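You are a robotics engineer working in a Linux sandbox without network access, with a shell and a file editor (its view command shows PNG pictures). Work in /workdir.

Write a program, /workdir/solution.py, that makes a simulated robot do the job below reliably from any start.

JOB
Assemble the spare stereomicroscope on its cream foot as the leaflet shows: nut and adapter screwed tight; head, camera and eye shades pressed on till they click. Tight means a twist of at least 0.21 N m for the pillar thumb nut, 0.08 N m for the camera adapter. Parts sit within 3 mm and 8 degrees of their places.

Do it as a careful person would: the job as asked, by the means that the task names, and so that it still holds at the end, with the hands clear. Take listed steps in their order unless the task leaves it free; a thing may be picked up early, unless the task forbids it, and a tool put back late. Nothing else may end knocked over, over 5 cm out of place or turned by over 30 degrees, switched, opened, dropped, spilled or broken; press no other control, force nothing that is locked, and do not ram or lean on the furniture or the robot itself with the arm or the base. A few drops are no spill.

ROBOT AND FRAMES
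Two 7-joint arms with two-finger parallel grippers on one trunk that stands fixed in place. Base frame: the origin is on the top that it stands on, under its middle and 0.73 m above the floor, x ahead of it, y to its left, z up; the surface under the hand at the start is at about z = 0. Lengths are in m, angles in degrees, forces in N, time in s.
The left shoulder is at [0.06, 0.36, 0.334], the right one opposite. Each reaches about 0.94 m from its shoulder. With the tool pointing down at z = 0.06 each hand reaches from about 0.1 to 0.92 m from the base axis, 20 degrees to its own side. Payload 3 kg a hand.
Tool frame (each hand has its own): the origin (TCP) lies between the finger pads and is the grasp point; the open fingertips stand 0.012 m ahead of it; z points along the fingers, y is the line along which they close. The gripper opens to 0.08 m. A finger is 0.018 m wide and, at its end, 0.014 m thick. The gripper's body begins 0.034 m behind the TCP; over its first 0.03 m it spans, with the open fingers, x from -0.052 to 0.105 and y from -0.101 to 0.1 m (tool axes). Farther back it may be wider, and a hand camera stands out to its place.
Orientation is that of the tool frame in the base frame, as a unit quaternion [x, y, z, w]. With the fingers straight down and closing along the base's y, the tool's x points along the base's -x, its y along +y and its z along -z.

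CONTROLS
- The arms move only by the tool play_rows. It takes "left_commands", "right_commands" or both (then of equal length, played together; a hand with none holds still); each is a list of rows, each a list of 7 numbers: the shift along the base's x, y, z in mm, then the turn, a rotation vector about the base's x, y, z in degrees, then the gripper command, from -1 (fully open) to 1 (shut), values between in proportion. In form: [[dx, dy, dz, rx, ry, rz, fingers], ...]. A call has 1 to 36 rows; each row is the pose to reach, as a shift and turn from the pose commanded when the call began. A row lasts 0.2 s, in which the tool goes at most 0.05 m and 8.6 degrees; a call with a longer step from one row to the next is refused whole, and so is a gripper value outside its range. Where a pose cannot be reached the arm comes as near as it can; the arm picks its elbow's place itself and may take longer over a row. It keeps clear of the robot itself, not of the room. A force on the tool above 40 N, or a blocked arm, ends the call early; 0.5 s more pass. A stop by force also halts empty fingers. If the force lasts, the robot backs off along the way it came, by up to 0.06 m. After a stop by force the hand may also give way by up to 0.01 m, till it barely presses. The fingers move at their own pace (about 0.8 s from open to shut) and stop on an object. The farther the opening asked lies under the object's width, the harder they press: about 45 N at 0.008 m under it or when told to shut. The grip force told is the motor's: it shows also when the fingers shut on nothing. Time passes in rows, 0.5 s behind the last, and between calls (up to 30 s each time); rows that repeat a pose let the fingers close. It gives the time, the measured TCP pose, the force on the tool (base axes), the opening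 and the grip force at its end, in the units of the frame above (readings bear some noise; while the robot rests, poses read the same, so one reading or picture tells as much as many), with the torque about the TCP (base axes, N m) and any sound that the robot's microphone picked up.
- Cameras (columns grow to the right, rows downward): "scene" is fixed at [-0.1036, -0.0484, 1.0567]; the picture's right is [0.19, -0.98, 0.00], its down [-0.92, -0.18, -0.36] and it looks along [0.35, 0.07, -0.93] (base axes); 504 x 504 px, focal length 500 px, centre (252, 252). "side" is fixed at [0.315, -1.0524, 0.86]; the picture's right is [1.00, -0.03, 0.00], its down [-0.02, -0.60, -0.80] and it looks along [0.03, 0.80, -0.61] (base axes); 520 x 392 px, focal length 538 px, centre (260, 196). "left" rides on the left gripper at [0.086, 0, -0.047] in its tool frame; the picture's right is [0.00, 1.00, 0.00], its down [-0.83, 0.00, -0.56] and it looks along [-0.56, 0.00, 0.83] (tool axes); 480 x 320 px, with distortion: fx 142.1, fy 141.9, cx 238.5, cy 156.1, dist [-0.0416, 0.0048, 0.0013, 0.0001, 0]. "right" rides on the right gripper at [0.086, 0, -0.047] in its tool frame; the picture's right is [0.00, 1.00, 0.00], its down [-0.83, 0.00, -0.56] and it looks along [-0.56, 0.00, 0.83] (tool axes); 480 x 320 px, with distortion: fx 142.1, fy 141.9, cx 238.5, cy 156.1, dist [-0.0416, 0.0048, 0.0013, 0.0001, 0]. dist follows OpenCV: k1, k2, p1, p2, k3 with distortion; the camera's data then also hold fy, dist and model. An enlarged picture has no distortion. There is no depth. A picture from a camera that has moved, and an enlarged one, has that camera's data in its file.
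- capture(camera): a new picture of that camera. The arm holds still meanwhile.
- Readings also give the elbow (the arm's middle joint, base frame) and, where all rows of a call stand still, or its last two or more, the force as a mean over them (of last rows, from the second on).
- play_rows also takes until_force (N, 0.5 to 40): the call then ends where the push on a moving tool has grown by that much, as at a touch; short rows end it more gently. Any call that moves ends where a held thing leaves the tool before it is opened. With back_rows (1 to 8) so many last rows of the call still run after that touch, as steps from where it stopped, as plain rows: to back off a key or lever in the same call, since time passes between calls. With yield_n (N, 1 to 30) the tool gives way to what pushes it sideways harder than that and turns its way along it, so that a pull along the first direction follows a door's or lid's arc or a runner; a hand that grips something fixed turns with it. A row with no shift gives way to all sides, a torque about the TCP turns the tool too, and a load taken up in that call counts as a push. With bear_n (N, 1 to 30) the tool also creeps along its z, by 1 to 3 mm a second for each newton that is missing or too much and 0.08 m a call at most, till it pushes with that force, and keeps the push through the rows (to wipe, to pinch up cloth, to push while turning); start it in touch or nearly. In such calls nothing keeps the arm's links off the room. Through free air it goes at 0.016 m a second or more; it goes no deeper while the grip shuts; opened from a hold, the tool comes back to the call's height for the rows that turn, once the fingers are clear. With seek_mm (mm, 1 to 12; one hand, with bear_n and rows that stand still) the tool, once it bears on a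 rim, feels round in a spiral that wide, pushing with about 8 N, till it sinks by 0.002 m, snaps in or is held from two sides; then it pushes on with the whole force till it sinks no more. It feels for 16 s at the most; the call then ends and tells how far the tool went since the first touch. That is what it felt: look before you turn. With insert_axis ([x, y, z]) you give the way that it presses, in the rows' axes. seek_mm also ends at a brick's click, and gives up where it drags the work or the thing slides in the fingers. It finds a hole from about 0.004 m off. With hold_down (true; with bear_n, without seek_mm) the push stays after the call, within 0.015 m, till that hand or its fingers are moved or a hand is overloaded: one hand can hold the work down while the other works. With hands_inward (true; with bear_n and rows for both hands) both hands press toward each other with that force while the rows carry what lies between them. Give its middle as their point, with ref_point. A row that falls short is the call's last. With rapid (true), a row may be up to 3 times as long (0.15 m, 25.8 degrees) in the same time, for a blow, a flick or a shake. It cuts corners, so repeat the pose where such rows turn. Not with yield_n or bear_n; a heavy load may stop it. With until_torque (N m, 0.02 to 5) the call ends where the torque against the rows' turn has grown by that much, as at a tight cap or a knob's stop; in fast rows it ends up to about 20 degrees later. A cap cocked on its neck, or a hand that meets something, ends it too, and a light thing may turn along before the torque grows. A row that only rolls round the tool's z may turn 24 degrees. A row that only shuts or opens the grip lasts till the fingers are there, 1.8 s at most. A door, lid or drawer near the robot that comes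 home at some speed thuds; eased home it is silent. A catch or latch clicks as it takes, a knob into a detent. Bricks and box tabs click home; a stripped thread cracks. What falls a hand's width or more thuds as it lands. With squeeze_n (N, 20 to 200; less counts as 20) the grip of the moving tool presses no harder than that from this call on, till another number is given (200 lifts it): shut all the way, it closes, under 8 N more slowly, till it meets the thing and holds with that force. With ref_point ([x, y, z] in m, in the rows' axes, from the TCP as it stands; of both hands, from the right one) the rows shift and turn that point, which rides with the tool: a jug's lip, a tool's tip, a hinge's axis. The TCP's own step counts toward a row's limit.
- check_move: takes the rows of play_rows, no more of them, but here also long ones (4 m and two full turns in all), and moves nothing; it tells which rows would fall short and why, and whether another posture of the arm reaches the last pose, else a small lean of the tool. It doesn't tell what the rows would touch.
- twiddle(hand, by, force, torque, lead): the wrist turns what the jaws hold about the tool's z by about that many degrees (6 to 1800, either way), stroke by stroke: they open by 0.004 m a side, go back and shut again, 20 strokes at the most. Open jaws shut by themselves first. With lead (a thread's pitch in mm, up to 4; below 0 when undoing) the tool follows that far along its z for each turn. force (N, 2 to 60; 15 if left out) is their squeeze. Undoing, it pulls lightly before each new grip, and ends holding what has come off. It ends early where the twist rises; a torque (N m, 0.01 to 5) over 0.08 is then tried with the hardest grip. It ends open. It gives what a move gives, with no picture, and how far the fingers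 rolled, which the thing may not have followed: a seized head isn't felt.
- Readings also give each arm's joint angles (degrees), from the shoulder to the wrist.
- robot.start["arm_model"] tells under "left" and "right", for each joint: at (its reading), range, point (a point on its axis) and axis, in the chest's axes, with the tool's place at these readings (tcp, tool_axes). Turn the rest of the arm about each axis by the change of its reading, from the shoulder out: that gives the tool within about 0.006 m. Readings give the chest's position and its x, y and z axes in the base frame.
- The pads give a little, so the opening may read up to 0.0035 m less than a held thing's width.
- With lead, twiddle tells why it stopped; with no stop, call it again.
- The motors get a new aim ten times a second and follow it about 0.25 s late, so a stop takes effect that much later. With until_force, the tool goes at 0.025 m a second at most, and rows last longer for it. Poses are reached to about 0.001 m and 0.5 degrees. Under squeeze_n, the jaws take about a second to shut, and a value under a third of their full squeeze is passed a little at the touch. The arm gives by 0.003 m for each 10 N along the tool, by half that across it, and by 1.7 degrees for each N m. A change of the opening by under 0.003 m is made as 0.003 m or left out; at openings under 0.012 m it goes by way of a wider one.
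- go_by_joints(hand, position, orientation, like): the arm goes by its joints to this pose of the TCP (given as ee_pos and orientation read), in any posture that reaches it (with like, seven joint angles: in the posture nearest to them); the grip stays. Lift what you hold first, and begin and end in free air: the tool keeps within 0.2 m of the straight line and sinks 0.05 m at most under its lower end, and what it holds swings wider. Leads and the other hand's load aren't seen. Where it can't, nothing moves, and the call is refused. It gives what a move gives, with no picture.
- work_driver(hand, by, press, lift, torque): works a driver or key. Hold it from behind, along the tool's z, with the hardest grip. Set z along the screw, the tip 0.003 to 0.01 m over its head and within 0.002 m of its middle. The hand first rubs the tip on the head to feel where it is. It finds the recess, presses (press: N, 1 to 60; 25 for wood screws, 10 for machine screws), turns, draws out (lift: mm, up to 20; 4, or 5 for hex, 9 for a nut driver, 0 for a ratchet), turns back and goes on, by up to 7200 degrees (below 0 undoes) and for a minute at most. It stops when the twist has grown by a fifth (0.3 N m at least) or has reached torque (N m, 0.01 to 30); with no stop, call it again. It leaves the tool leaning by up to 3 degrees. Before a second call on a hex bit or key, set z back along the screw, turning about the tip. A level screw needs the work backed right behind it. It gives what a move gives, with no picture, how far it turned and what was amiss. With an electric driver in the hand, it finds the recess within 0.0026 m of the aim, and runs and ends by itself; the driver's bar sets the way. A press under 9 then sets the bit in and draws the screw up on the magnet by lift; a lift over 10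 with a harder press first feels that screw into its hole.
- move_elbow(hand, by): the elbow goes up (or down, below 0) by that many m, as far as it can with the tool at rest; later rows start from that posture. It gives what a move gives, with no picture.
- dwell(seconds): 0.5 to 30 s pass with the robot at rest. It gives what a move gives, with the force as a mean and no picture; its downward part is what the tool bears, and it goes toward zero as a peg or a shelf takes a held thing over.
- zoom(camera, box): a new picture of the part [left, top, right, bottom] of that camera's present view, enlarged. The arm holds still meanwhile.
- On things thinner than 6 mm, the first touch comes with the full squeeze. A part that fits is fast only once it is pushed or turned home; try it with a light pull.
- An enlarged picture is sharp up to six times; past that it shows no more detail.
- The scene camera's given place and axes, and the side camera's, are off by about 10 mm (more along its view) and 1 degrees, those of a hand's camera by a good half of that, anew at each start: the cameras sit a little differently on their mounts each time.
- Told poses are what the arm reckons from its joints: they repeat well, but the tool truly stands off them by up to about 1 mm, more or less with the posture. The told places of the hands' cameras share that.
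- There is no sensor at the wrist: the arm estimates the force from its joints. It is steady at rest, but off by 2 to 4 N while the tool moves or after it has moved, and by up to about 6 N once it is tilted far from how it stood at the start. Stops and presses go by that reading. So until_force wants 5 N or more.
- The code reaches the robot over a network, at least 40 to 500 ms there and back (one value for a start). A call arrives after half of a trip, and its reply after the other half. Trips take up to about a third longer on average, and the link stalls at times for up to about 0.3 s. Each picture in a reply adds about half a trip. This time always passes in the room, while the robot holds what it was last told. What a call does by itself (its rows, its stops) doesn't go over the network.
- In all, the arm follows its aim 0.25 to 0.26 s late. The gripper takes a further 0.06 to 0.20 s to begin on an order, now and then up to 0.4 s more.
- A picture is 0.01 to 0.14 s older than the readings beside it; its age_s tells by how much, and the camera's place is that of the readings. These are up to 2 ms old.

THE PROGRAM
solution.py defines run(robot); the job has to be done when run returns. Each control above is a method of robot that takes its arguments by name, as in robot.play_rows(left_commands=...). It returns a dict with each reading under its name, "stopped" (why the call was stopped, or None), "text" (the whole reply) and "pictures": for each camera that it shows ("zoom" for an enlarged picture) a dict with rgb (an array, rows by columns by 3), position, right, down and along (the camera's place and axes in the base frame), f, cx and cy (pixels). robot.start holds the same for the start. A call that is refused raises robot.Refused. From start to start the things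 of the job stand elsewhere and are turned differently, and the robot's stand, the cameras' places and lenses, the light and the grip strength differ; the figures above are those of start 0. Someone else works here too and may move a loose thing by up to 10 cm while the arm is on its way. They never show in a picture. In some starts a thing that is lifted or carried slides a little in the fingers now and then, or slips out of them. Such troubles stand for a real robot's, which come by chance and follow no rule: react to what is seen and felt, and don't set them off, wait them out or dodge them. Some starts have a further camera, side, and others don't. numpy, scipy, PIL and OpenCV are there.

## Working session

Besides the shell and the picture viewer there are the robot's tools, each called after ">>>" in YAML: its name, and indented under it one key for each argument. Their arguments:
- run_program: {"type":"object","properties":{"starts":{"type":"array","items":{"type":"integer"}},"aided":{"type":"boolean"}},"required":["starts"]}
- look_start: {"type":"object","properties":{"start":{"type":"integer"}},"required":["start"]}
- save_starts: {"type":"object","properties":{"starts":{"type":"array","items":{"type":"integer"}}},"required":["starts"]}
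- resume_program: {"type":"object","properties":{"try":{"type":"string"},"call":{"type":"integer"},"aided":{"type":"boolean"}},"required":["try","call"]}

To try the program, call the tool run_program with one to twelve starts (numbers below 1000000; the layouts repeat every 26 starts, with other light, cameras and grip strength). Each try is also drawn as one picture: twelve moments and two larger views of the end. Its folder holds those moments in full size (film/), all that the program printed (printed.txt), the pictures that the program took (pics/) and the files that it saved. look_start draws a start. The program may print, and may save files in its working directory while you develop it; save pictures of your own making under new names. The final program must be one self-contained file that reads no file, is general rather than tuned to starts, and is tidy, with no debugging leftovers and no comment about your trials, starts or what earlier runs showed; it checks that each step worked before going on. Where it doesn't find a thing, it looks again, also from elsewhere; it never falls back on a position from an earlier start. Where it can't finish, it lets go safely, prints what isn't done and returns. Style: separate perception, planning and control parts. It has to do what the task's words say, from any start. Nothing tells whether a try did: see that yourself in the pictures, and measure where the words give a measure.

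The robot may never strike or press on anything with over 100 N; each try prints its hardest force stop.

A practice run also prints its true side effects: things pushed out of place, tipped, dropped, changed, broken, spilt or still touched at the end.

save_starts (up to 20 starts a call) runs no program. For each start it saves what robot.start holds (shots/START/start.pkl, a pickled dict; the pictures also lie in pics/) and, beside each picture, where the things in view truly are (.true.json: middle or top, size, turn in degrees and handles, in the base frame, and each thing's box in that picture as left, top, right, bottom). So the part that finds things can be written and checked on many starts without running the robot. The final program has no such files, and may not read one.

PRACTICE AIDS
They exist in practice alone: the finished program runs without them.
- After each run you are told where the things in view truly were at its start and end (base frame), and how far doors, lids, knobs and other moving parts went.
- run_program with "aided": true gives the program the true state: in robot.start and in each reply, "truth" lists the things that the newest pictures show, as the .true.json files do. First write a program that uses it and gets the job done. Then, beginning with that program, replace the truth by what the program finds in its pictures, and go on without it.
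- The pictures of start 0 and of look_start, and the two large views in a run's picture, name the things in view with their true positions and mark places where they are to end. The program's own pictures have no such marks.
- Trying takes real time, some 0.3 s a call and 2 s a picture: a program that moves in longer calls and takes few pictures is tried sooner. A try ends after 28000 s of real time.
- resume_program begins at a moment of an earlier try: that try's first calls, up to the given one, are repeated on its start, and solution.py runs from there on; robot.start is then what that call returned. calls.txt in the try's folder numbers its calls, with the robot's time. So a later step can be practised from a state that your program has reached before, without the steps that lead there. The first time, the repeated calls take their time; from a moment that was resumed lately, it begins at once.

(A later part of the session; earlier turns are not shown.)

```bash
cd /workdir && cat src/e_planning.py src/h_eyes.py
```

```text
# ======================================================================================
# Planning: clearances, postures and routes
# ======================================================================================

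@dataclass
class Block:
    """An obstacle: a rectangle of half sides `core`, grown by `radius`, +-`half` high in its pose."""
    pose: np.ndarray
    core: tuple
    radius: float
    half: float


def post(x, y, radius, bottom, top):
    return Block(shift(x, y, (bottom + top) / 2), (0, 0), radius, (top - bottom) / 2)


def block_round(solid):
    half = (solid.top - solid.bottom) / 2
    return Block(solid.at @ shift(z=solid.bottom + half), solid.core, solid.radius, half)


def box(low, high, frame=np.eye(4)):
    half = np.subtract(high, low) / 2
    return Block(frame @ shift(*np.add(low, half)), half[:2], 0.0, half[2])


class Obstacles:
    FAR = 0.06

    def __init__(self, blocks):
        self.inverses = np.array([inverse(b.pose) for b in blocks])
        self.centres = np.array([b.pose[:3, 3] for b in blocks])
        self.sizes = np.array([[*b.core, b.radius, b.half] for b in blocks])
        self.bounds = np.hypot(np.hypot(*self.sizes.T[:2]) + self.sizes[:, 2], self.sizes[:, 3])

    def clearance(self, centres, radii):
        """The least gap, up to FAR, between the blocks and each set of balls (last axes: ball, xyz)."""
        points = centres.reshape(-1, 3)
        radii = np.broadcast_to(radii, centres.shape[:-1]).ravel()
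        squares = (points ** 2).sum(1)[:, None] - 2 * points @ self.centres.T + (self.centres ** 2).sum(1)
        ball, block = np.nonzero(squares < (self.bounds + radii.max() + self.FAR) ** 2)
        local = np.abs(np.einsum("nij,nj->ni", self.inverses[block, :3, :3], points[ball])
                       + self.inverses[block, :3, 3])
        sizes = self.sizes[block]
        outside = local[:, :2] - sizes[:, :2]
        across = np.hypot(*np.maximum(outside, 0).T) + np.minimum(outside.max(1), 0) - sizes[:, 2]
        along = local[:, 2] - sizes[:, 3]
        gaps = (np.hypot(np.maximum(across, 0), np.maximum(along, 0))
                + np.minimum(np.maximum(across, along), 0) - radii[ball])
        least = np.full(len(points), self.FAR)
        np.minimum.at(least, ball, gaps)
        return least.reshape(centres.shape[:-1]).min(axis=-1)


# The room round the arms' bases that the robot keeps its grippers' bodies out of, and the room that its fingers shun.
BERTHS = Obstacles([replace(block_round(solid), radius=solid.radius + 0.024) for solid in ARM_BASES])
FINGER_BERTHS = Obstacles([post(0.058, y, 0.106, 0.029, 0.4) for y in (-0.36, 0.36)])
SHOULDER_BERTH = 0.02       # what it keeps besides between one arm and the other's shoulder

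# Balls that cover the right arm's links (the left arm is its mirror image): link, centre in its frame, radius.
LINK_BALLS = np.array([
    (0, 0, 0, -0.14, 0.06), (0, 0, 0, -0.07, 0.065), (0, 0, 0.075, 0, 0.062), (0, 0, -0.075, 0, 0.062),
    (1, 0, -0.07, 0, 0.068), (1, 0, -0.13, 0, 0.06), (1, 0, -0.19, 0, 0.058),
    (2, 0, 0, -0.07, 0.06), (2, 0.04, 0, -0.03, 0.065), (3, 0, 0, 0.058, 0.062), (3, 0, 0, -0.058, 0.062),
    (3, -0.05, 0.035, 0, 0.064), (3, -0.0825, 0.08, 0, 0.06), (3, -0.0825, 0.14, 0, 0.06),
    (4, 0, 0.015, -0.19, 0.06), (4, 0, 0.06, -0.14, 0.045), (4, 0, 0.08, -0.08, 0.045), (4, 0, 0.075, 0, 0.06),
    (5, 0, 0, 0, 0.06), (5, 0.045, 0, 0, 0.058), (5, 0.088, 0.045, 0, 0.052), (5, 0.088, -0.02, 0, 0.052),
    (6, 0, 0, 0.075, 0.055)])
LINK_OF_BALL, LINK_RADII = LINK_BALLS[:, 0].astype(int), LINK_BALLS[:, 4]

# Balls that cover the gripper's body and its camera: centre in the tool frame, radius.
HAND_BALLS = np.array(
    [(x, y, -0.052, 0.018) for x in (-0.008, 0.008) for y in np.linspace(-0.086, 0.086, 13)]
    + [(0, y, -0.09, 0.036) for y in np.linspace(-0.07, 0.07, 5)]
    + [(-0.038, y, z, 0.018) for y in (-0.015, 0.015) for z in (-0.055, -0.08)]
    + [(0.089, 0, -0.057, 0.023), (0.058, 0, -0.08, 0.016), (0, 0, -0.125, 0.046)])


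@cache
def hand_balls(opening):
    """The balls of the gripper with its fingers at this opening."""
    finger = np.array([(x, y, z, 0.004) for x in (-0.0055, 0.0055) for y in (0.004, 0.0105) for z in (0.008, -0.003)]
                      + [(x, 0.001, 0.011, 0.001) for x in (-0.008, 0.008)]
                      + [(0, 0.016, -0.014, 0.009), (0, 0.023, -0.026, 0.01)])
    finger[:, 1] += opening / 2
    return np.vstack([HAND_BALLS, finger, finger * (1, -1, 1, 1)])


def link_centres(frames, side):
    local = LINK_BALLS[:, 1:4].copy()
    local[LINK_OF_BALL == 4, 1] *= side
    links = np.take(frames, LINK_OF_BALL, axis=-3)
    return np.einsum("...bij,bj->...bi", links[..., :3, :3], local) + links[..., :3, 3]


def arm_solids(kinematics, posture):
    """Solids round an arm's links."""
    centres = link_centres(kinematics.frames(posture), kinematics.side)
    return [rod("robot", radius / MM, -radius / MM, radius / MM, at=shift(*centre))
            for centre, radius in zip(centres, LINK_RADII)]


def carried(tools, balls):
    """The centres of balls that ride with the tool, for any array of tool poses."""
    return balls[:, :3] @ np.swapaxes(tools[..., :3, :3], -1, -2) + tools[..., None, :3, 3]


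def arm_balls(kinematics, posture, opening):
    """The balls of a whole arm with its gripper, in the base frame."""
    frames, gripper = kinematics.frames(posture), hand_balls(opening)
    centres = np.vstack([link_centres(frames, kinematics.side), carried(frames[-1], gripper)])
    return np.column_stack([centres, np.append(LINK_RADII, gripper[:, 3])])


def fine_path(poses, step=0.025, swing=10.0):
    path = [poses[0]]
    for start, end in zip(poses, poses[1:]):
        count = int(max(gap(start, end) / step, np.linalg.norm(rotation_between(start, end)) / swing)) + 1
        path += [blend(start, end, (index + 1) / count) for index in range(count)]
    return path


def thinned(poses, step=0.035, swing=7.0):
    """Keeps of a dense path, without its first pose, as few poses as the length of a row allows."""
    kept = [poses[0]]
    for pose, following in zip(poses[1:], poses[2:]):
        if gap(kept[-1], following) > step or np.linalg.norm(rotation_between(kept[-1], following)) > swing:
            kept.append(pose)
    return kept[1:] + [poses[-1]]


def shortfall(value, comfortable):
    """0 where a margin is comfortable, rising to 1 where none is left."""
    return np.clip(1 - value / comfortable, 0, 1) ** 2


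PARKED = np.array([0.0, -45.0, 0.0, 120.0, 0.0, 105.0, 0.0])
RAISED = np.array([0.0, -15.0, 0.0, 120.0, 0.0, 75.0, 0.0])


def raised(posture, share):
    """A posture that keeps the arm's and the hand's headings but is partly lifted into free air."""
    high = RAISED.copy()
    high[0], high[6] = posture[0] + posture[2], posture[6]
    return posture + share * (high - posture)


class Planner:
    """Plans for one arm among obstacles that stand still. It foresees the postures that rows lead to."""

    def __init__(self, kinematics, blocks):
        self.kinematics = kinematics
        self.obstacles = Obstacles(blocks)

    def arm_clearance(self, postures):
        """The least gap of the links to the room, and of the wrist and hand to the arm itself."""
        frames = self.kinematics.frames(postures)
        centres = link_centres(frames, self.kinematics.side)
        moving, outer, inner = LINK_OF_BALL > 1, LINK_OF_BALL > 4, LINK_OF_BALL < 2
        room = self.obstacles.clearance(centres[:, moving], LINK_RADII[moving])
        table = (centres[:, moving, 2] - LINK_RADII[moving]).min(axis=1)
        far = np.concatenate([centres[:, outer], carried(frames[:, -1], HAND_BALLS)], axis=1)
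        apart = np.linalg.norm(far[:, :, None] - centres[:, None, inner], axis=-1)
        itself = apart - np.append(LINK_RADII[outer], HAND_BALLS[:, 3])[:, None] - LINK_RADII[inner]
        return np.minimum(np.minimum(room, table), itself.min(axis=(1, 2)) - 0.015)

    def hand_clearance(self, tools, balls):
        """The least gap of the gripper to the obstacles; below 0 too where it would meet the table."""
        tools = np.asarray(tools)
        centres = carried(tools, balls)
        table = (centres[..., 2] - balls[:, 3]).min(axis=-1) - MM
        room, bulky = self.obstacles.clearance(centres, balls[:, 3]), balls[:, 3] > 0.015
        radii = balls[:, 3] + 11 * MM * (bulky & (balls[:, 0] < 0.05))
        for berths, which in ((BERTHS, bulky), (FINGER_BERTHS, ~bulky)):
            if which.any():
                room = np.minimum(room, berths.clearance(centres[..., which, :], radii[which]))
        return np.where(table < 0, table, room)

    def foresee(self, postures, path):
        """The run of postures along a path of tool poses from each posture, and how far the joints can follow it."""
        runs, counts = np.repeat(postures[:, None], len(path), axis=1), np.zeros(len(postures), int)
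        for index, pose in enumerate(path):
            moved, reached = self.kinematics.track(postures, pose)
            counts += ((counts == index) & reached & (np.abs(moved - postures).max(axis=1) < 25)
                       & (self.kinematics.slack(moved) > 1))
            if counts.max() <= index:
                break
            postures = runs[:, index] = np.where(counts[:, None] > index, moved, postures)
        return runs, counts

    def strain(self, runs):
        """How awkward each run of postures is: near a joint's end, an obstacle or full stretch. Infinite if unsafe."""
        slack = self.kinematics.slack(runs).min(axis=1)
        room = self.arm_clearance(runs.reshape(-1, 7)).reshape(len(runs), -1).min(axis=1)
        strain = 4 * shortfall(slack, 16) + 5 * shortfall(room, 0.05) + 3 * shortfall(runs[..., 3].min(axis=1) - 25, 40)
        return np.where((slack > 2.5) & (room > 0.005), strain, np.inf)

    def best_run(self, path):
        """The cost of the least awkward run of postures along a path of tool poses, and that run."""
        postures = self.kinematics.postures(path[0], 2.0)
        postures = postures[self.kinematics.slack(postures) > 2.5]
        if not len(postures):
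            return np.inf, None
        elbows = self.kinematics.frames(postures)[:, 3, 2, 3]
        oddness = 20 * (elbows.max() - elbows) + ((postures[:, 2::2] / (70, 130, 200)) ** 2).sum(axis=1)
        chosen = []
        for index in np.argsort(oddness)[:np.count_nonzero(oddness < 8)]:
            if len(chosen) < 10 and (np.abs(postures[chosen] - postures[index]).max(axis=1) > 15).all():
                chosen.append(index)
        if not chosen:
            return np.inf, None
        runs, counts = self.foresee(postures[chosen], path)
        costs = np.where(counts == len(path), self.strain(runs) + oddness[chosen], np.inf)
        return float(costs.min()), runs[costs.argmin()]


def leg(start, end):
    """The postures on the straight way from one posture to another, without the first."""
    return np.linspace(start, end, int(np.abs(end - start).max() / 2.5) + 2)[1:]


class Router:
    """Finds a way through free air from one posture to the pose of another. Gaps may be small only near its ends."""
    MARGIN, DRIFT = 0.025, 20.0
    random = np.random.default_rng(0)

    def __init__(self, planner, start, goal, balls):
        self.planner, self.kinematics, self.balls = planner, planner.kinematics, balls
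        self.ends = np.array([start, goal])
        tools = self.kinematics.tool(self.ends)
        self.marks = carried(tools, balls[::8])
        self.hand_gaps, self.arm_gaps = self.hand_gap(tools) - 0.002, planner.arm_clearance(self.ends) - 0.01

    def hand_gap(self, tools):
        table = (carried(tools, self.balls)[..., 2] - self.balls[:, 3]).min(axis=-1)
        return np.minimum(self.planner.hand_clearance(tools, self.balls), table)

    def free(self, postures, leeway=0.0):
        tools = self.kinematics.tool(postures)
        away = np.abs(carried(tools, self.balls[::8])[:, None] - self.marks).max(axis=(2, 3))
        hand, arm = (np.minimum((gaps + 0.1 * away).min(axis=1), self.MARGIN) for gaps in (self.hand_gaps, self.arm_gaps))
        return ((self.hand_gap(tools) > hand - leeway / 4)
                & (self.planner.arm_clearance(postures) > arm - leeway * (arm > 0.02)))

    def sample(self):
        posture = raised(self.ends[0] + self.random.random() * (self.ends[1] - self.ends[0]), self.random.random())
        posture += self.random.normal(0, 1, 7) * (20, 18, 3, 18, 15, 22, 40)
        return np.clip(posture, self.kinematics.low + 8, self.kinematics.high - 8)

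    def grow(self, tree, target):
        """Lengthens the nearest branch of a tree toward a posture. Tells whether it got there."""
        branch = min(tree, key=lambda branch: (np.abs(branch[-1] - target) * (3, 3, 3, 3, 1, 2, 1)).sum())
        postures = leg(branch[-1], target)
        count = np.append(self.free(postures), False).argmin()
        tree += [branch + [postures[index]] for index in range((count - 1) % 8, count, 8)]
        return count == len(postures)

    def seedling(self, posture):
        """A tree whose branches lead straight away from a posture: up, ahead, and back along the fingers."""
        tool, tree = self.kinematics.tool(posture), [[posture]]
        for way in (UP, unit(UP + (1, 0, 0)), np.array([1, 0, 0]), -tool[:3, 2]):
            path = [along(tool, way, length) for length in np.arange(0.02, 0.25, 0.02)]
            (run,), (count,) = self.planner.foresee(posture[None], path)
            count = min(count, np.append(self.free(run), False).argmin())
            tree += [[posture, *run[:end]] for end in range(count, 0, -4)]
        return tree

    def explore(self):
        """Corner postures of a free way, found by growing a tree from each end; None if the trees do not meet."""
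        trees = [self.seedling(posture) for posture in self.ends]
        for attempt in range(250):
            one, other = trees[attempt % 2], trees[1 - attempt % 2]
            self.grow(one, self.sample())
            if self.grow(other, one[-1][-1]):
                return trees[0][-1] + trees[1][-1][::-1]
        return None

    def shortened(self, corners):
        kept = [0]
        while kept[-1] < len(corners) - 1:
            kept.append(next((index for index in range(len(corners) - 1, kept[-1] + 1, -1)
                              if self.free(leg(corners[kept[-1]], corners[index])).all()), kept[-1] + 1))
        return [corners[index] for index in kept]

    def candidates(self):
        start, goal = self.ends
        for first, last in ((0, 0), (0.3, 0.3), (0, 0.5), (0.5, 0), (0.6, 0.6), (1, 1)):
            yield [start, raised(start, first), raised(goal, last), goal]
        for corners in filter(None, (self.explore() for _ in range(5))):
            yield self.shortened(corners)

    def stages(self, postures):
        """Cuts a way where rows would let the elbow drift off it. Each stage is its tool poses and its last posture."""
        stages = []
        while len(postures) > 1 and len(stages) < 12:
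            tools = self.kinematics.tool(postures)
            (foreseen,), (count,) = self.planner.foresee(postures[:1], tools[1:])
            if not count:
                return None
            foreseen = foreseen[:count]
            close = np.abs(foreseen - postures[1:count + 1]).max(axis=1) < self.DRIFT
            count = max(np.append(close & self.free(foreseen, 0.008), False).argmin(), 1)
            stages.append((thinned(tools[:count + 1]), postures[count]))
            postures = postures[count:]
        return stages if len(postures) == 1 else None

    def way(self):
        """The stages of a free way, or None."""
        for corners in self.candidates():
            postures = np.vstack([corners[0], *map(leg, corners, corners[1:])])
            stages = self.free(postures).all() and self.stages(postures)
            if stages:
                return stages
        return None


# ======================================================================================
# Perception: the hand cameras
# ======================================================================================

PALM = rod("robot", 1, -100, -34, core=(29, 100))
PAD = rod("robot", 1, -11, 12.5, core=(9, 6.3))
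KNUCKLE = rod("robot", 1, -36, -9, core=(10, 13))


def hand_solids(opening):
    return [PALM] + [solid.moved(shift(y=side * (opening / 2 + offset)))
                     for side in (1, -1) for solid, offset in ((PAD, 7 * MM), (KNUCKLE, 20 * MM))]


@dataclass
class Sheet:
    """A stitched picture of the table, the camera's pose as it was told, and what of the robot was in the way."""
    picture: dict
    told: np.ndarray
    cover: list


@dataclass
class Sighting:
    """The camera's pose as it was told, the foot's pose in the camera's frame, and how much that counts."""
    told: np.ndarray
    seen: np.ndarray
    weight: np.ndarray


class HandCamera:
    """Takes enlarged pictures, and corrects the pose that is told with them by what calibration found."""
    POSE_SPREAD = np.array([0.3 * MM] * 3 + [np.radians(0.08)] * 3)
    MOUNT_SPREAD = np.array([6 * MM, 6 * MM, 10 * MM] + [np.radians(0.8)] * 3)

    def __init__(self, arm):
        self.arm = arm
        self.lens = arm.link.robot.start["pictures"][arm.hand]
        self.told_mounts = [inverse(arm.pose) @ camera_pose(self.lens)]
        self.size = np.array(self.lens["rgb"].shape[1::-1])
        self.correction, self.wood = np.eye(4), None

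    @property
    def mount(self):
        """The camera's pose in the tool frame."""
        first = self.told_mounts[0]
        return nudged(first, np.mean([twist_between(first, m) for m in self.told_mounts], axis=0)) @ self.correction

    def pixels_of(self, points):
        """Where points fall in the camera's present, distorted picture, and how far ahead of it they lie."""
        local = transform(inverse(self.arm.pose @ self.mount), points)
        flat = local[..., :2] / np.maximum(local[..., 2:], 1e-3)
        square = np.minimum((flat ** 2).sum(axis=-1, keepdims=True), 4.0)
        bend = 1 + self.lens["dist"][0] * square + self.lens["dist"][1] * square ** 2
        return (self.lens["cx"], self.lens["cy"]) + self.lens["f"] * bend * flat, local[..., 2]

    def box_at(self, middle, share):
        """The box round a pixel that takes this share of the picture's width."""
        half = np.clip(share, 1 / 6, 1) * self.size / 2
        middle = np.clip(middle, half, self.size - half)
        return [int(round(edge)) for edge in (*middle - half, *middle + half)]

    def box_round(self, point, radius):
        middle, depth = self.pixels_of(point)
        distance = np.linalg.norm(point - (self.arm.pose @ self.mount)[:3, 3])
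        return self.box_at(middle, 2 * radius * self.lens["f"] * distance / max(depth, 0.01) ** 2 / self.size[1])

    def zoom(self, box):
        picture = self.arm.link.call("zoom", camera=self.arm.hand, box=box)["pictures"]["zoom"]
        self.told_mounts.append(inverse(self.arm.pose) @ camera_pose(picture))
        return picture

    def scan(self, low, high, cover):
        """A sheet of a rectangle of the table, as far as the camera sees it past the fingers."""
        spots = np.array([(x, y, 0) for x in np.arange(low[0], high[0], 0.02) for y in np.arange(low[1], high[1], 0.02)])
        pixels, depths = self.pixels_of(spots)
        pixels = pixels[(depths > 0) & ((pixels > 0) & (pixels < self.size * (1, 0.64))).all(axis=1)]
        share = 0.27
        stride = 0.92 * share * self.size
        cells, counts = np.unique((pixels - pixels.min(axis=0)) // stride, axis=0, return_counts=True)
        tiles = [self.zoom(self.box_at(pixels.min(axis=0) + (cell + 0.5) * stride, share)) for cell in cells[counts > 12]]
        picture = stitched(tiles, low, high)
        self.wood = wood_tone(picture)
        return Sheet(picture, camera_pose(tiles[0]), cover + placed(hand_solids(self.arm.opening), self.arm.pose))

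    def overview(self, sheet):
        pose = sheet.told @ self.correction @ inverse(sheet.told) @ camera_pose(sheet.picture)
        return View(sheet.picture, pose, sheet.cover, wood_tone(sheet.picture))

    def look(self, point, radius):
        picture = self.zoom(self.box_round(point, radius))
        view = View(picture, camera_pose(picture) @ self.correction, wood=self.wood)
        return view.behind(placed(hand_solids(self.arm.opening), self.tool_in(view)))

    def tool_in(self, view):
        return view.pose @ inverse(self.mount)

    def aimed(self, point, distance, bearing, slant, lean):
        """The tool pose from which the camera sees a point from `slant` off the vertical, with the tool at `lean`."""
        pose = turn(z=bearing) @ turn(y=-lean) @ FINGERS_DOWN
        back = (turn(z=bearing) @ turn(y=-slant))[:3, 2]
        pose[:3, 3] = point + distance * back - (pose @ self.mount)[:3, 3]
        return pose

    def calibrate(self, sightings, foot):
        """Finds the correction under which all the sightings put the foot in one place on the table.
        Returns how far the worst of them stays beside that place."""
        def unpack(x):
            return nudged(np.eye(4), x[:6]), foot.pose @ shift(*x[6:8]) @ turn(z=np.degrees(x[8]))

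        def misses(x):
            correction, place = unpack(x)
            return np.concatenate([s.weight @ twist_between(s.told @ correction @ s.seen, place) for s in sightings]
                                  + [x[:6] / self.MOUNT_SPREAD])

        self.correction, foot.pose = unpack(least_squares(misses, np.zeros(9), loss="soft_l1", x_scale=0.01).x)
        return max(gap(levelled(s.told @ self.correction @ s.seen), foot.pose) for s in sightings)

    def sighting(self, view, fit):
        spread = np.linalg.inv(fit.information + np.eye(6)) + np.diag(self.POSE_SPREAD ** 2)
        return Sighting(view.pose @ inverse(self.correction), inverse(view.pose) @ fit.pose,
                        np.linalg.cholesky(np.linalg.inv(spread)).T)
```

```bash
cd /workdir && cat src/g_bench.py
```

```text
# ======================================================================================
# Planning: what is on the bench, and how a part gets from one place to another
# ======================================================================================

@dataclass(eq=False)
class Part:
    kind: Kind
    pose: np.ndarray

    @property
    def centre(self):
        return transform(self.pose, self.kind.centre)

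    @property
    def solids(self):
        return placed(self.kind.solids, self.pose)

    @property
    def toppled(self):
        return abs(self.pose[2, 2] - self.kind.usual_rest[2, 2]) > 0.05

    def overlaps(self, other):
        """Whether the two parts' ground plans cut each other by more than a little."""
        plans = [cv2.convexHull(np.float32(transform(p.pose, p.kind.hull)[:, :2] / MM)) for p in (self, other)]
        return cv2.intersectConvexConvex(*plans)[0] > 0.15 * min(map(cv2.contourArea, plans))

    @property
    def blocks(self):
        return [block_round(solid) for solid in self.solids if solid.top - solid.bottom > 0.5 * MM]


def joined(parts, frame=np.eye(4)):
    """Several parts taken as one."""
    solids = placed([solid for part in parts for solid in part.solids], inverse(frame))
    return Part(Kind("assembly", solids, period=360), frame)


@dataclass
class Bench:
    room: list = field(default_factory=list)        # walls, and what has not been looked at
    fixtures: list = field(default_factory=lambda: [Part(STAND, np.eye(4))])
    fitted: list = field(default_factory=list)      # the foot, and the parts on it in the leaflet's order
    loose: list = field(default_factory=list)
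    perched: Part = None                            # a part that sits on its parent but is not home yet
    head_turn: float = 0.0                          # how far the head is turned from its place

    @property
    def foot(self):
        return self.fitted[0]

    def parts(self, *without):
        return [part for part in self.fixtures + self.fitted + self.loose + [self.perched] if part not in (*without, None)]

    def blocks(self, *without):
        return self.room + [block for part in self.parts(*without) for block in part.blocks]

    def find(self, kind, which=0):
        return [part for part in self.fitted if part.kind is kind][which]

    def parent(self, step):
        return self.find(step.parent, step.which)

    def seat(self, step):
        return self.parent(step).pose @ step.seat

    def level(self, kind):
        """How many loose fits lie between the foot and a part on it."""
        return 0 if kind is FOOT else 1 + self.level(next(step.parent for step in LEAFLET if step.kind is kind))

    def forget(self, part):
        self.loose = [other for other in self.loose if other is not part]
        self.perched = None if part is self.perched else self.perched

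    def move_from(self, part, change):
        """Moves a fitted part, and all that were put on after it."""
        for later in filter(None, self.fitted[self.fitted.index(part):] + [self.perched]):
            later.pose = change @ later.pose

    def reseat(self):
        """Puts the fitted parts where they belong on the foot."""
        for part, step in zip(self.fitted[1:], LEAFLET):
            part.pose = self.seat(step) @ turn(z=self.head_turn if step.kind is HEAD else 0)


@dataclass
class Dock:
    """A place where a part is taken or left: its pose, the turns that make no difference, and the straight way out."""
    pose: np.ndarray
    turns: list
    way: np.ndarray
    length: float
    gape: float             # how much wider than the part the fingers are there
    depth: float = 0.0      # how near to the pose the hand goes
    hull: np.ndarray = None     # points on a part that may as well be drawn out along the fingers
    fall: np.ndarray = None     # how a part that is left on the table settles, in its own frame

    @cached_property
    def poses(self):
        return self.pose @ np.array(self.turns)

    def opening(self, grip):
        return min(grip.width + self.gape, FULLY_OPEN)

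    def over_table(self, grip):
        """For each of the turns, whether a hand with this grip comes from above and stays off the table."""
        tools, balls = along(self.poses @ grip.tool, self.way, self.depth), hand_balls(self.opening(grip))
        lowest = (tools[:, 2, :3] @ balls[:, :3].T + tools[:, 2, 3:] - balls[:, 3]).min(axis=1)
        return (tools[:, 2, 2] < 0.3) & (lowest > MM)

    def ways(self, tool, obstacles):
        """The ways out for a tool pose, each with its cost."""
        if abs(tool[:3, 1] @ self.way) < 0.3:
            yield 0.0, self.way
        if self.hull is not None and -0.98 < tool[2, 2] < -0.4:
            swept = self.hull - np.linspace(0.01, self.length, 8)[:, None, None] * tool[:3, 2]
            if obstacles.clearance(swept, 0.0).min() > 4 * MM:
                yield 1.0, -tool[:3, 2]


def table_dock(part):
    kind, turns = part.kind, part.kind.turns()
    if kind.reversible and part.toppled:
        turns += [choice @ shift(z=2 * kind.centre[2]) @ turn(y=180) for choice in turns]
    return Dock(part.pose, turns, UP, 0.1, 14 * MM, hull=transform(part.pose, kind.outline))


def seat_dock(step, seat):
    return Dock(seat, step.kind.turns(), seat[:3, 2], step.entry * MM + 0.06, 10 * MM,
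                step.stop * MM if step.action == "slide" else 0.0)


@dataclass
class Approach:
    """How one arm comes to a dock with a certain grip."""
    cost: float
    dock: Dock
    turn: np.ndarray        # the one chosen of the dock's turns
    way: np.ndarray
    posture: np.ndarray     # at the far end of the way
    inner: np.ndarray       # and at the dock

    @property
    def landing(self):
        """Where a part that is left on the table comes to rest."""
        return self.dock.pose @ self.turn @ self.dock.fall


@dataclass
class Transfer:
    cost: float
    hand: str
    grip: Grip
    pick: Approach
    place: Approach


def best_approach(planner, grip, dock):
    """The least awkward way to bring a grip to a dock, or None."""
    balls = hand_balls(dock.opening(grip))
    body, fingers = balls[:len(HAND_BALLS)], balls[len(HAND_BALLS):]
    tools, possible = dock.poses @ grip.tool, dock.over_table(grip)
    if possible.any():
        possible[possible] = planner.hand_clearance(along(tools[possible], dock.way, dock.depth), balls) > 0.2 * MM
    options = []
    for choice, tool in itertools.compress(zip(dock.turns, tools), possible):
        for cost, way in dock.ways(tool, planner.obstacles):
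            path = [along(tool, way, length) for length in np.linspace(dock.length, dock.depth, 7)]
            body_room = planner.hand_clearance(path, body).min()
            finger_room = planner.hand_clearance(path[:-1] + [along(path[-1], way, 5 * MM)], fingers).min()
            if body_room > 3 * MM and finger_room > 1.5 * MM:
                cost += 4 * shortfall(body_room, 0.025) + 3 * shortfall(finger_room, 0.008)
                options.append((cost, choice, way, path))
    best = None
    for crowding, choice, way, path in sorted(options, key=lambda option: option[0]):
        if best and crowding > best.cost - 0.5:
            break
        strain, postures = planner.best_run(path)
        if crowding + strain < (best.cost if best else np.inf) and (
                strain < 3 or max(map(len, Router(planner, PARKED, postures[0], balls).seedling(postures[0]))) > 5):
            best = Approach(crowding + strain, dock, choice, way, postures[0], postures[-1])
    return best


def best_turning(planner, step, part):
    """The best approach to screw a part down, if the hand has room to turn all round; else None."""
    grip, dock = SCREWING_GRIPS[step.kind], seat_dock(step, part.pose)
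    sweep = [part.pose @ choice @ mm(z=-step.stop) @ grip.tool for choice in dock.turns]
    return best_approach(planner, grip, dock) if planner.hand_clearance(sweep, HAND_BALLS).min() > 3 * MM else None


def steadying_options(planners, head):
    """The ways to take the head from its side: cost, hand, grip and approach."""
    for (hand, planner), grip in itertools.product(planners.items(), STEADYING_GRIPS):
        approach = best_approach(planner, grip, Dock(head.pose, [np.eye(4)], -(head.pose @ grip.tool)[:3, 2], 0.05, 0.02))
        if approach:
            yield approach.cost + grip.cost, hand, grip, approach


def best_transfer(planners, choices, source, targets, penalty):
    """The hand and the grip that best suit the source and one of the targets; or None. The targets differ only in
    place and are listed by preference. `penalty` rates a hand and a grip by past trouble."""
    found = []
    choices = [grip for grip in choices if all(dock.over_table(grip).any() for dock in (source, *targets[:1]))]
    for cost, hand, grip in sorted(((grip.cost + penalty(hand, grip), hand, grip) for grip in choices for hand in planners),
                                   key=lambda option: option[0]):
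        if len(found) > 20 or any(cost > transfer.cost - 1 for transfer in found):
            break
        pick = best_approach(planners[hand], grip, source)
        place = pick and next(filter(None, (best_approach(planners[hand], grip, target) for target in targets)), None)
        if place:
            found.append(Transfer(cost + pick.cost + place.cost, hand, grip, pick, place))
    return min(found, key=lambda transfer: transfer.cost, default=None)


def pinch(points, tool):
    """What the pads meet of a part's points: the middle, the width, and how many mm the contacts are from the
    pads' edges. None if the contacts do not face each other."""
    x, y, z = transform(inverse(tool), points).T
    inset = np.minimum(9 * MM - np.abs(x), 11 * MM - np.abs(z - MM))
    if not (inset > 2 * MM).any():
        return None
    low, high = y[inset > -3 * MM].min(), y[inset > -3 * MM].max()
    contacts = [(inset > 2 * MM) & (np.abs(y - side) < 1.2 * MM) for side in (low, high)]
    if not all(contact.any() for contact in contacts) or np.hypot(*(
            along[contacts[0]].mean() - along[contacts[1]].mean() for along in (x, z))) > 4 * MM:
        return None
    return (low + high) / 2, high - low, min(inset[contact].max() for contact in contacts) / MM


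def grip_bodies(kind):
    """What a part can be held by: a frame whose y is a way to close the fingers on it, and its points."""
    if not kind.period:
        return [(shift(*kind.centre) @ face, np.vstack([kind.skin[0], kind.hull])) for face in (np.eye(4), turn(x=90))]
    faces = [turn(z=angle) for angle in range(0, int(kind.period), 90)] + [turn(x=90), turn(x=-90)]
    return [(block_round(solid).pose @ face, np.vstack([solid.skin(2 * MM), solid.corners()]))
            for solid in kind.solids if solid.top - solid.bottom > 0.014 for face in faces]


@cache
def spare_grips(kind):
    """Grips from all round a part, some of them with the fingertips only, for one that does not stand as it should."""
    itself, found = Obstacles(Part(kind, np.eye(4)).blocks), []
    for (frame, points), pitch in itertools.product(grip_bodies(kind), range(-180, 180, 10)):
        for back, aside in itertools.product(range(0, 36, 5), (0, -6, 6, -12, 12, -24, 24, -34, 34)):
            tool = frame @ turn(y=pitch) @ mm(aside, 0, back) @ FINGERS_DOWN
            middle, width, inset = pinch(points, tool) or (0, 0, 0)
            tool, width = tool @ shift(y=middle), round(width, 4)
            if 0.012 < width < 0.064 and all(itself.clearance(carried(tool, balls), balls[:, 3]) > room for balls, room in (
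                    (hand_balls(width + 14 * MM), 2.5 * MM), (hand_balls(width + 4 * MM), MM))):
                found.append(Grip(tool, width, 11 - min(inset, 7) + np.linalg.norm(tool[:3, 3] - kind.mass_centre) / 0.012))
    return found


def free_spots(bench):
    """Places on the table that both hands reach, the roomiest first and well apart."""
    spots = np.array([(x, y, 0.04) for x in np.arange(0.2, 0.56, 0.02) for y in np.arange(-0.4, 0.41, 0.02)])
    room = Obstacles(bench.blocks()).clearance(spots[:, None], 0.06) - 0.1 * np.abs(spots[:, 1]) ** 2
    chosen = []
    for spot in spots[np.argsort(-room)][:np.count_nonzero(room > 0)]:
        if all(np.linalg.norm(spot[:2] - other) > 0.12 for other in chosen):
            chosen.append(spot[:2])
    return chosen[:6]


def spot_docks(spots, kind, rest):
    """For each way to leave a part so that it settles in a rest, the docks at these spots."""
    for twin in kind.turns(180) if rest[2, 2] < 0.9 else [np.eye(4)]:
        for pose in kind.leanings(rest @ twin):
            turns = [inverse(pose) @ turn(z=angle) @ pose for angle in range(0, 360, 15)]
            yield [Dock(shift(*spot) @ pose, turns, UP, 0.1, 14 * MM, fall=inverse(pose) @ rest @ twin) for spot in spots]


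@dataclass
class Shove:
    """How shut fingers push a part over the table."""
    hand: str
    approach: Approach      # down behind the part
    path: np.ndarray        # the tool's poses from there on
    landing: np.ndarray     # where the part should be then


SHOVE_LENGTH = 0.07
SHOVING_GRIPS = [Grip(mm(z=4 + abs(pitch) / 6) @ turn(y=pitch) @ mm(z=12) @ FINGERS_DOWN, 0.0, 0.0)
                 for pitch in (0, 20, -20, 40)]


def shoving_ways(bench, part):
    """The free directions in which a shove takes a part toward more room, the best first."""
    others, spots = Obstacles(bench.blocks(part)), np.array(free_spots(bench) or [(0.3, 0)])
    hull = transform(part.pose, part.kind.outline)

    def promise(move):
        place = part.centre + move
        return others.clearance((place + 0.05 * UP)[None], 0.1) - np.linalg.norm(spots - place[:2], axis=1).min() / 2

    ways = [way for way in (turn(z=angle)[:3, 0] for angle in range(0, 360, 20))
            if promise(SHOVE_LENGTH * way) > promise(0) + 0.005
            and others.clearance(hull + np.linspace(0.01, SHOVE_LENGTH + 0.01, 8)[:, None, None] * way, 0.0).min() > MM]
    return sorted(ways, key=lambda way: -promise(SHOVE_LENGTH * way))


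def best_shove(planners, planners_without, bench, part):
    """A shove for a part that lies where no hand can take it, or None."""
    middle, hull = transform(part.pose, part.kind.mass_centre) * (1, 1, 0), transform(part.pose, part.kind.hull)
    headings = [turn(z=angle) for angle in range(0, 360, 30)]
    for way in shoving_ways(bench, part):
        found = []
        for room, grip, hand in itertools.product((0.015, 0.024), SHOVING_GRIPS, planners):
            start, planner = shift(*middle + (((hull - middle) @ way).min() - room) * way), planners_without[hand]
            paths = [np.array([along(start @ choice @ grip.tool, way, length)
                               for length in np.linspace(0, SHOVE_LENGTH + room - 0.01, 7)]) for choice in headings]
            free = planner.hand_clearance(paths, hand_balls(0.0)).min(axis=1) > 2 * MM
            dock = Dock(start, list(itertools.compress(headings, free)), UP, 0.1, 0.0, hull=start[None, :3, 3] + 0.01 * UP)
            approach = free.any() and best_approach(planners[hand], grip, dock)
            if approach:
                path = next(path for path, choice in zip(paths, headings) if choice is approach.turn)
                runs, (count,) = planner.foresee(approach.inner[None], path)
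                cost = approach.cost + planner.strain(runs)[0]
                if count == len(path) and cost < np.inf:
                    found.append((cost, Shove(hand, approach, path, shift(*SHOVE_LENGTH * way) @ part.pose)))
        if found:
            return min(found, key=lambda option: option[0])[1]
    return None
```

```bash
cd /workdir && cat src/i_mover.py src/k_handler.py
```

```text
# ======================================================================================
# Control: taking the arms through the room
# ======================================================================================

@dataclass
class Load:
    part: Part
    grip: Grip
    as_gripped: np.ndarray  # the part's pose in the tool frame when it was taken
    in_tool: np.ndarray     # and when it was last seen
    place: Approach         # where it is to go
    failures: int = 0


def other_hand(hand):
    return HANDS[1 - HANDS.index(hand)]


class Mover:
    """Routes one arm at a time through free air. The other one is parked first, unless it is steadying the work."""

    def __init__(self, link, bench):
        self.link, self.bench = link, bench
        self.arms = {hand: Arm(link, hand) for hand in HANDS}
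        self.loads = dict.fromkeys(HANDS)
        self.exits = dict.fromkeys(HANDS)       # for a hand in a dock, the pose from which it went in
        self.steadying = None

    def lift_hands(self):
        for arm in self.arms.values():
            arm.move(shift(-0.04, 0, 0.14) @ arm.aim)

    def room_taken(self):
        """The lowest and the highest corner of a ground plan that holds both arms as they stand, with a margin."""
        balls = np.vstack([arm_balls(arm.kinematics, arm.posture, arm.opening) for arm in self.arms.values()])
        places, radii = balls[:, :2], balls[:, 3:] + Router.MARGIN
        return (places - radii).min(axis=0), (places + radii).max(axis=0)

    def planner(self, hand, *without, other_posture=None):
        """A planner for one arm. Unless told otherwise, the other one is taken to be parked if it need not stay."""
        other = self.arms[other_hand(hand)]
        if other_posture is None:
            other_posture = other.posture if other.hand == self.steadying else PARKED
        balls = arm_balls(other.kinematics, other_posture, other.opening)
        balls[np.flatnonzero(LINK_OF_BALL == 0), 3] += SHOULDER_BERTH
        posts = [post(x, y, r, z - r, z + r) for x, y, z, r in balls]
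        return Planner(self.arms[hand].kinematics, self.bench.blocks(*without) + posts)

    def planners(self, *without):
        return {hand: self.planner(hand, *without) for hand in HANDS if hand != self.steadying}

    def balls(self, hand):
        arm, load = self.arms[hand], self.loads[hand]
        balls = hand_balls(max(arm.opening, arm.asked_opening))
        if load is None:
            return balls
        hull = transform(load.in_tool, load.part.kind.outline)
        return np.vstack([balls, np.column_stack([hull, np.full(len(hull), 3 * MM)])])

    def route(self, hand, posture):
        """Takes an arm to a posture. Tells whether there was a free way."""
        arm = self.arms[hand]
        planner = self.planner(hand, other_posture=self.arms[other_hand(hand)].posture)
        stages = Router(planner, arm.posture, posture, self.balls(hand)).way()
        for path, end in stages or ():
            arm.follow(path)
            arm.take_posture(end)
        return bool(stages)

    def park(self, hand):
        arm = self.arms[hand]
        if gap(arm.pose, arm.kinematics.tool(PARKED)) > 0.03 and not self.route(hand, PARKED):
            raise Trouble(f"the {hand} arm has no free way to its parking place")

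    def make_room(self, hand):
        if other_hand(hand) != self.steadying:
            self.park(other_hand(hand))

    def arrive(self, hand, approach):
        """Takes a hand to the far end of a dock."""
        self.make_room(hand)
        if not self.route(hand, approach.posture):
            raise Trouble(f"the {hand} arm has no free way")
        self.exits[hand] = self.arms[hand].aim

    def withdraw(self, hand):
        """Takes a hand straight out of its dock, slowly at first and without turning it."""
        arm, exit = self.arms[hand], self.exits[hand]
        if exit is not None:
            end = arm.aim.copy()
            end[:3, 3] = exit[:3, 3]
            near = blend(arm.aim, end, min(0.03 / max(gap(arm.aim, end), 1e-6), 1))
            arm.follow(fine_path([arm.aim, near], 0.008)[1:] + fine_path([near, end])[1:])
            self.exits[hand] = None

    def visit(self, hand, poses):
        """Goes to the least awkward of some tool poses in free air. Tells whether one could be reached."""
        self.make_room(hand)
        planner, now, options = self.planner(hand), self.arms[hand].posture, []
        for pose in poses:
            if planner.hand_clearance(pose, self.balls(hand)) > 0.025:
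                cost, postures = planner.best_run([pose])
                options += [(cost + np.abs(postures[0] - now).max() / 200, postures[0])] if cost < 6 else []
        return any(self.route(hand, posture) for _, posture in sorted(options, key=lambda o: o[0])[:3])


# ======================================================================================
# Control: taking, fitting, pressing and screwing
# ======================================================================================

class Handler:
    """Does the hands' work, and checks by look and feel that each piece of it came off."""

    STROKE = 160

    def __init__(self, mover, observer):
        self.mover, self.observer, self.bench, self.link = mover, observer, mover.bench, mover.link

    def measure(self, views, part, step):
        if part is self.bench.perched:
            self.observer.find_on_seat(views[-1], step)
        else:
            self.observer.find_loose(views, part, 0.015 if len(views) == 1 else 0)

    def reach(self, hand, grip, approach, part, step):
        """Puts the open fingers round a part, after measuring it from afar and from close by."""
        arm, way = self.mover.arms[hand], approach.way
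        arm.asked_opening = approach.dock.opening(grip)
        self.mover.arrive(hand, approach)
        views = [self.observer.look(hand, part.centre, part.kind.radius + 0.025)]
        self.measure(views, part, step)
        tool = part.pose @ approach.turn @ grip.tool
        hover = ((transform(part.pose, part.kind.hull) - tool[:3, 3]) @ way).max() + 0.028
        arm.move(along(tool, way, hover))
        views.append(self.observer.look(hand, part.centre, part.kind.radius + 0.01))
        self.measure(views, part, step)
        tool = part.pose @ approach.turn @ grip.tool
        arm.move(arm.steered(along(tool, way, hover - 0.008)))
        arm.touch(tool, 8, 0.005)
        if gap(arm.pose, tool) > 4 * MM:
            raise Surprise(f"the fingers met something on their way to the {part.kind.name}")

    def grasp(self, hand, grip, name):
        arm = self.mover.arms[hand]
        opening = arm.asked_opening
        arm.close()
        if not arm.grasps(grip.width):
            closed = arm.opening
            arm.open(opening)
            raise Surprise(f"the fingers closed to {closed / MM:.0f} mm, which does not fit the {name}")

    def pick(self, transfer, part, step):
        hand, arm = transfer.hand, self.mover.arms[transfer.hand]
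        self.reach(hand, transfer.grip, transfer.pick, part, step)
        in_tool = inverse(arm.pose) @ part.pose @ transfer.pick.turn
        self.grasp(hand, transfer.grip, part.kind.name)
        self.bench.forget(part)
        self.mover.loads[hand] = Load(part, transfer.grip, in_tool, in_tool, transfer.place)
        self.mover.withdraw(hand)

    def check_hold(self, hand):
        load = self.mover.loads[hand]
        if not self.mover.arms[hand].grasps(load.grip.width):
            raise Surprise(f"the {load.part.kind.name} is no longer between the fingers")

    def release(self, hand, gape):
        self.mover.arms[hand].open(self.mover.arms[hand].opening + gape)
        self.mover.loads[hand] = None
        self.mover.withdraw(hand)

    def set_down(self, hand):
        """Leaves the held part on the table, at the place planned for it."""
        arm, load = self.mover.arms[hand], self.mover.loads[hand]
        self.mover.arrive(hand, load.place)
        self.check_hold(hand)
        self.observer.find_load(hand)
        tool = load.place.dock.pose @ load.place.turn @ inverse(load.in_tool)
        arm.move(along(tool, UP, 0.025))
        arm.touch(along(tool, UP, -0.008), 6)
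        load.part.pose = load.place.landing
        self.bench.loose.append(load.part)
        self.release(hand, load.place.dock.gape)

    def shove(self, shove, part):
        """Pushes a part over the table with shut fingers, and looks where it has got to."""
        arm = self.mover.arms[shove.hand]
        arm.asked_opening = 0.0
        self.mover.arrive(shove.hand, shove.approach)
        for pose in (shove.path[0], shove.path[-1]):
            arm.touch(pose, 10, 0.005)
            if gap(arm.pose, pose) > 6 * MM:
                raise Surprise(f"the fingers met something while pushing the {part.kind.name} clear")
        arm.move(shove.path[0])
        self.mover.withdraw(shove.hand)
        arm.asked_opening, part.pose = FULLY_OPEN, shove.landing
        self.observer.examine(part, 0.03)
        if part not in self.bench.loose:
            raise Surprise(f"the {part.kind.name} has rolled away")

    def aim_at_seat(self, hand, step, height):
        """The tool pose that holds the load so many mm above its seat."""
        load = self.mover.loads[hand]
        return self.bench.seat(step) @ load.place.turn @ mm(z=height) @ inverse(load.in_tool)

    def height(self, hand, step):
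        """How many mm the load is above its seat."""
        return (inverse(self.bench.seat(step)) @ self.mover.arms[hand].pose @ self.mover.loads[hand].in_tool)[2, 3] / MM

    def bring(self, hand, step):
        """Holds the load just short of its parent, in line with its seat."""
        arm, load = self.mover.arms[hand], self.mover.loads[hand]
        self.mover.arrive(hand, load.place)
        self.check_hold(hand)
        self.observer.find_load(hand)
        mouth = transform(self.bench.seat(step), (0, 0, step.entry * MM))
        views = [self.observer.look(hand, mouth - 0.02 * UP, 0.1)]
        self.observer.find_assembly(views[0])
        self.observer.find_seat(views, step, True)
        arm.move(self.aim_at_seat(hand, step, step.entry + 16))
        self.observer.find_load(hand)
        mouth = transform(self.bench.seat(step), (0, 0, (step.entry - 10) * MM))
        held = transform(arm.pose @ load.in_tool, step.kind.centre)
        views.append(self.observer.look(hand, (mouth + held) / 2, step.kind.radius + 0.02))
        self.observer.find_seat(views, step, False)
        self.check_hold(hand)
        for height in (9, 4):
            arm.move(arm.steered(self.aim_at_seat(hand, step, step.entry + height)))

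    def insert(self, hand, step):
        """Pushes the load lightly onto its parent, and feels for the hole if it meets a rim."""
        arm, way = self.mover.arms[hand], self.bench.seat(step)[:3, 2]
        goal, enough = (step.stop, 60) if step.action == "slide" else (-5, step.stop + 2.5)
        for attempt in range(3):
            if attempt:
                arm.seek(-way)
            arm.touch(self.aim_at_seat(hand, step, goal), 7, 0.002)
            self.check_hold(hand)
            if step.action == "screw" and self.height(hand, step) < step.stop - 4:
                raise Trouble(f"the {step.kind.name} has gone down beside its thread")
            if self.height(hand, step) < enough:
                return
        raise Trouble(f"the {step.kind.name} stays {self.height(hand, step):.0f} mm above its seat")

    def press(self, hand, step, clicks):
        """Pushes harder and harder till there have been more clicks than `clicks`."""
        for force in np.append(np.arange(10, step.effort, 4), [step.effort] * 2):
            if self.link.clicks == clicks:
                self.mover.arms[hand].feel(self.aim_at_seat(hand, step, -14), float(force), 0.002)
        if self.link.clicks == clicks:
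            raise Trouble(f"the {step.kind.name} did not click")

    def mount(self, hand, step):
        """Fits the load and lets go of it."""
        self.bring(hand, step)
        clicks = self.link.clicks
        self.insert(hand, step)
        if step.action == "press":
            self.press(hand, step, clicks)
        self.release(hand, self.mover.loads[hand].place.dock.gape)

    def inspect(self, hand, step):
        """Looks at this step's part on its parent. Returns its pose relative to its seat."""
        centre = transform(self.bench.seat(step), step.kind.centre)
        self.observer.find_on_seat(self.observer.look(hand, centre, step.kind.radius + 0.035), step)
        return inverse(self.bench.seat(step)) @ self.bench.perched.pose

    def steady_head(self, hand, grip, approach, offset):
        """Takes hold of the head from the side and brings it back from an offset to its place."""
        arm, head = self.mover.arms[hand], self.bench.find(HEAD)
        arm.asked_opening = approach.dock.opening(grip)
        self.mover.arrive(hand, approach)
        tool = head.pose @ grip.tool
        arm.move(along(tool, approach.way, 0.03))
        arm.touch(tool, 7)
        if gap(arm.pose, tool) > 4 * MM:
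            raise Surprise("the fingers met something on their way to the head")
        self.grasp(hand, grip, head.kind.name)
        self.mover.steadying = hand
        goal = head.pose @ inverse(offset)
        arm.follow([pose @ inverse(head.pose) @ arm.aim for pose in fine_path([head.pose, goal], MM, 3)[1:]])
        swing = goal @ inverse(head.pose)
        self.bench.move_from(head, swing)
        self.bench.head_turn, self.mover.exits[hand] = 0.0, swing @ self.mover.exits[hand]

    def free_head(self):
        hand, self.mover.steadying = self.mover.steadying, None
        if hand:
            self.release(hand, 0.02)

    def screw(self, hand, approach, step):
        """Turns a part that sits on its thread, centring the hand anew for each stroke. Tells whether it got tight."""
        arm = self.mover.arms[hand]
        self.reach(hand, SCREWING_GRIPS[step.kind], approach, self.bench.perched, step)
        height = np.clip((inverse(self.bench.seat(step)) @ self.bench.perched.pose)[2, 3] / MM, 0, step.stop)
        centred, opening, tight = arm.aim, arm.asked_opening, False
        for turns in np.arange(0, height / step.pitch + 2.5, self.STROKE / 360):
            arm.unwind(centred @ mm(z=min(turns * step.pitch, height)), self.STROKE / 2)
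            tight = arm.twiddle(self.STROKE, step.effort, step.pitch)
            if arm.opening < opening - 3 * MM:
                arm.open(opening)
            if tight:
                break
        self.mover.withdraw(hand)
        self.free_head()
        return tight
```

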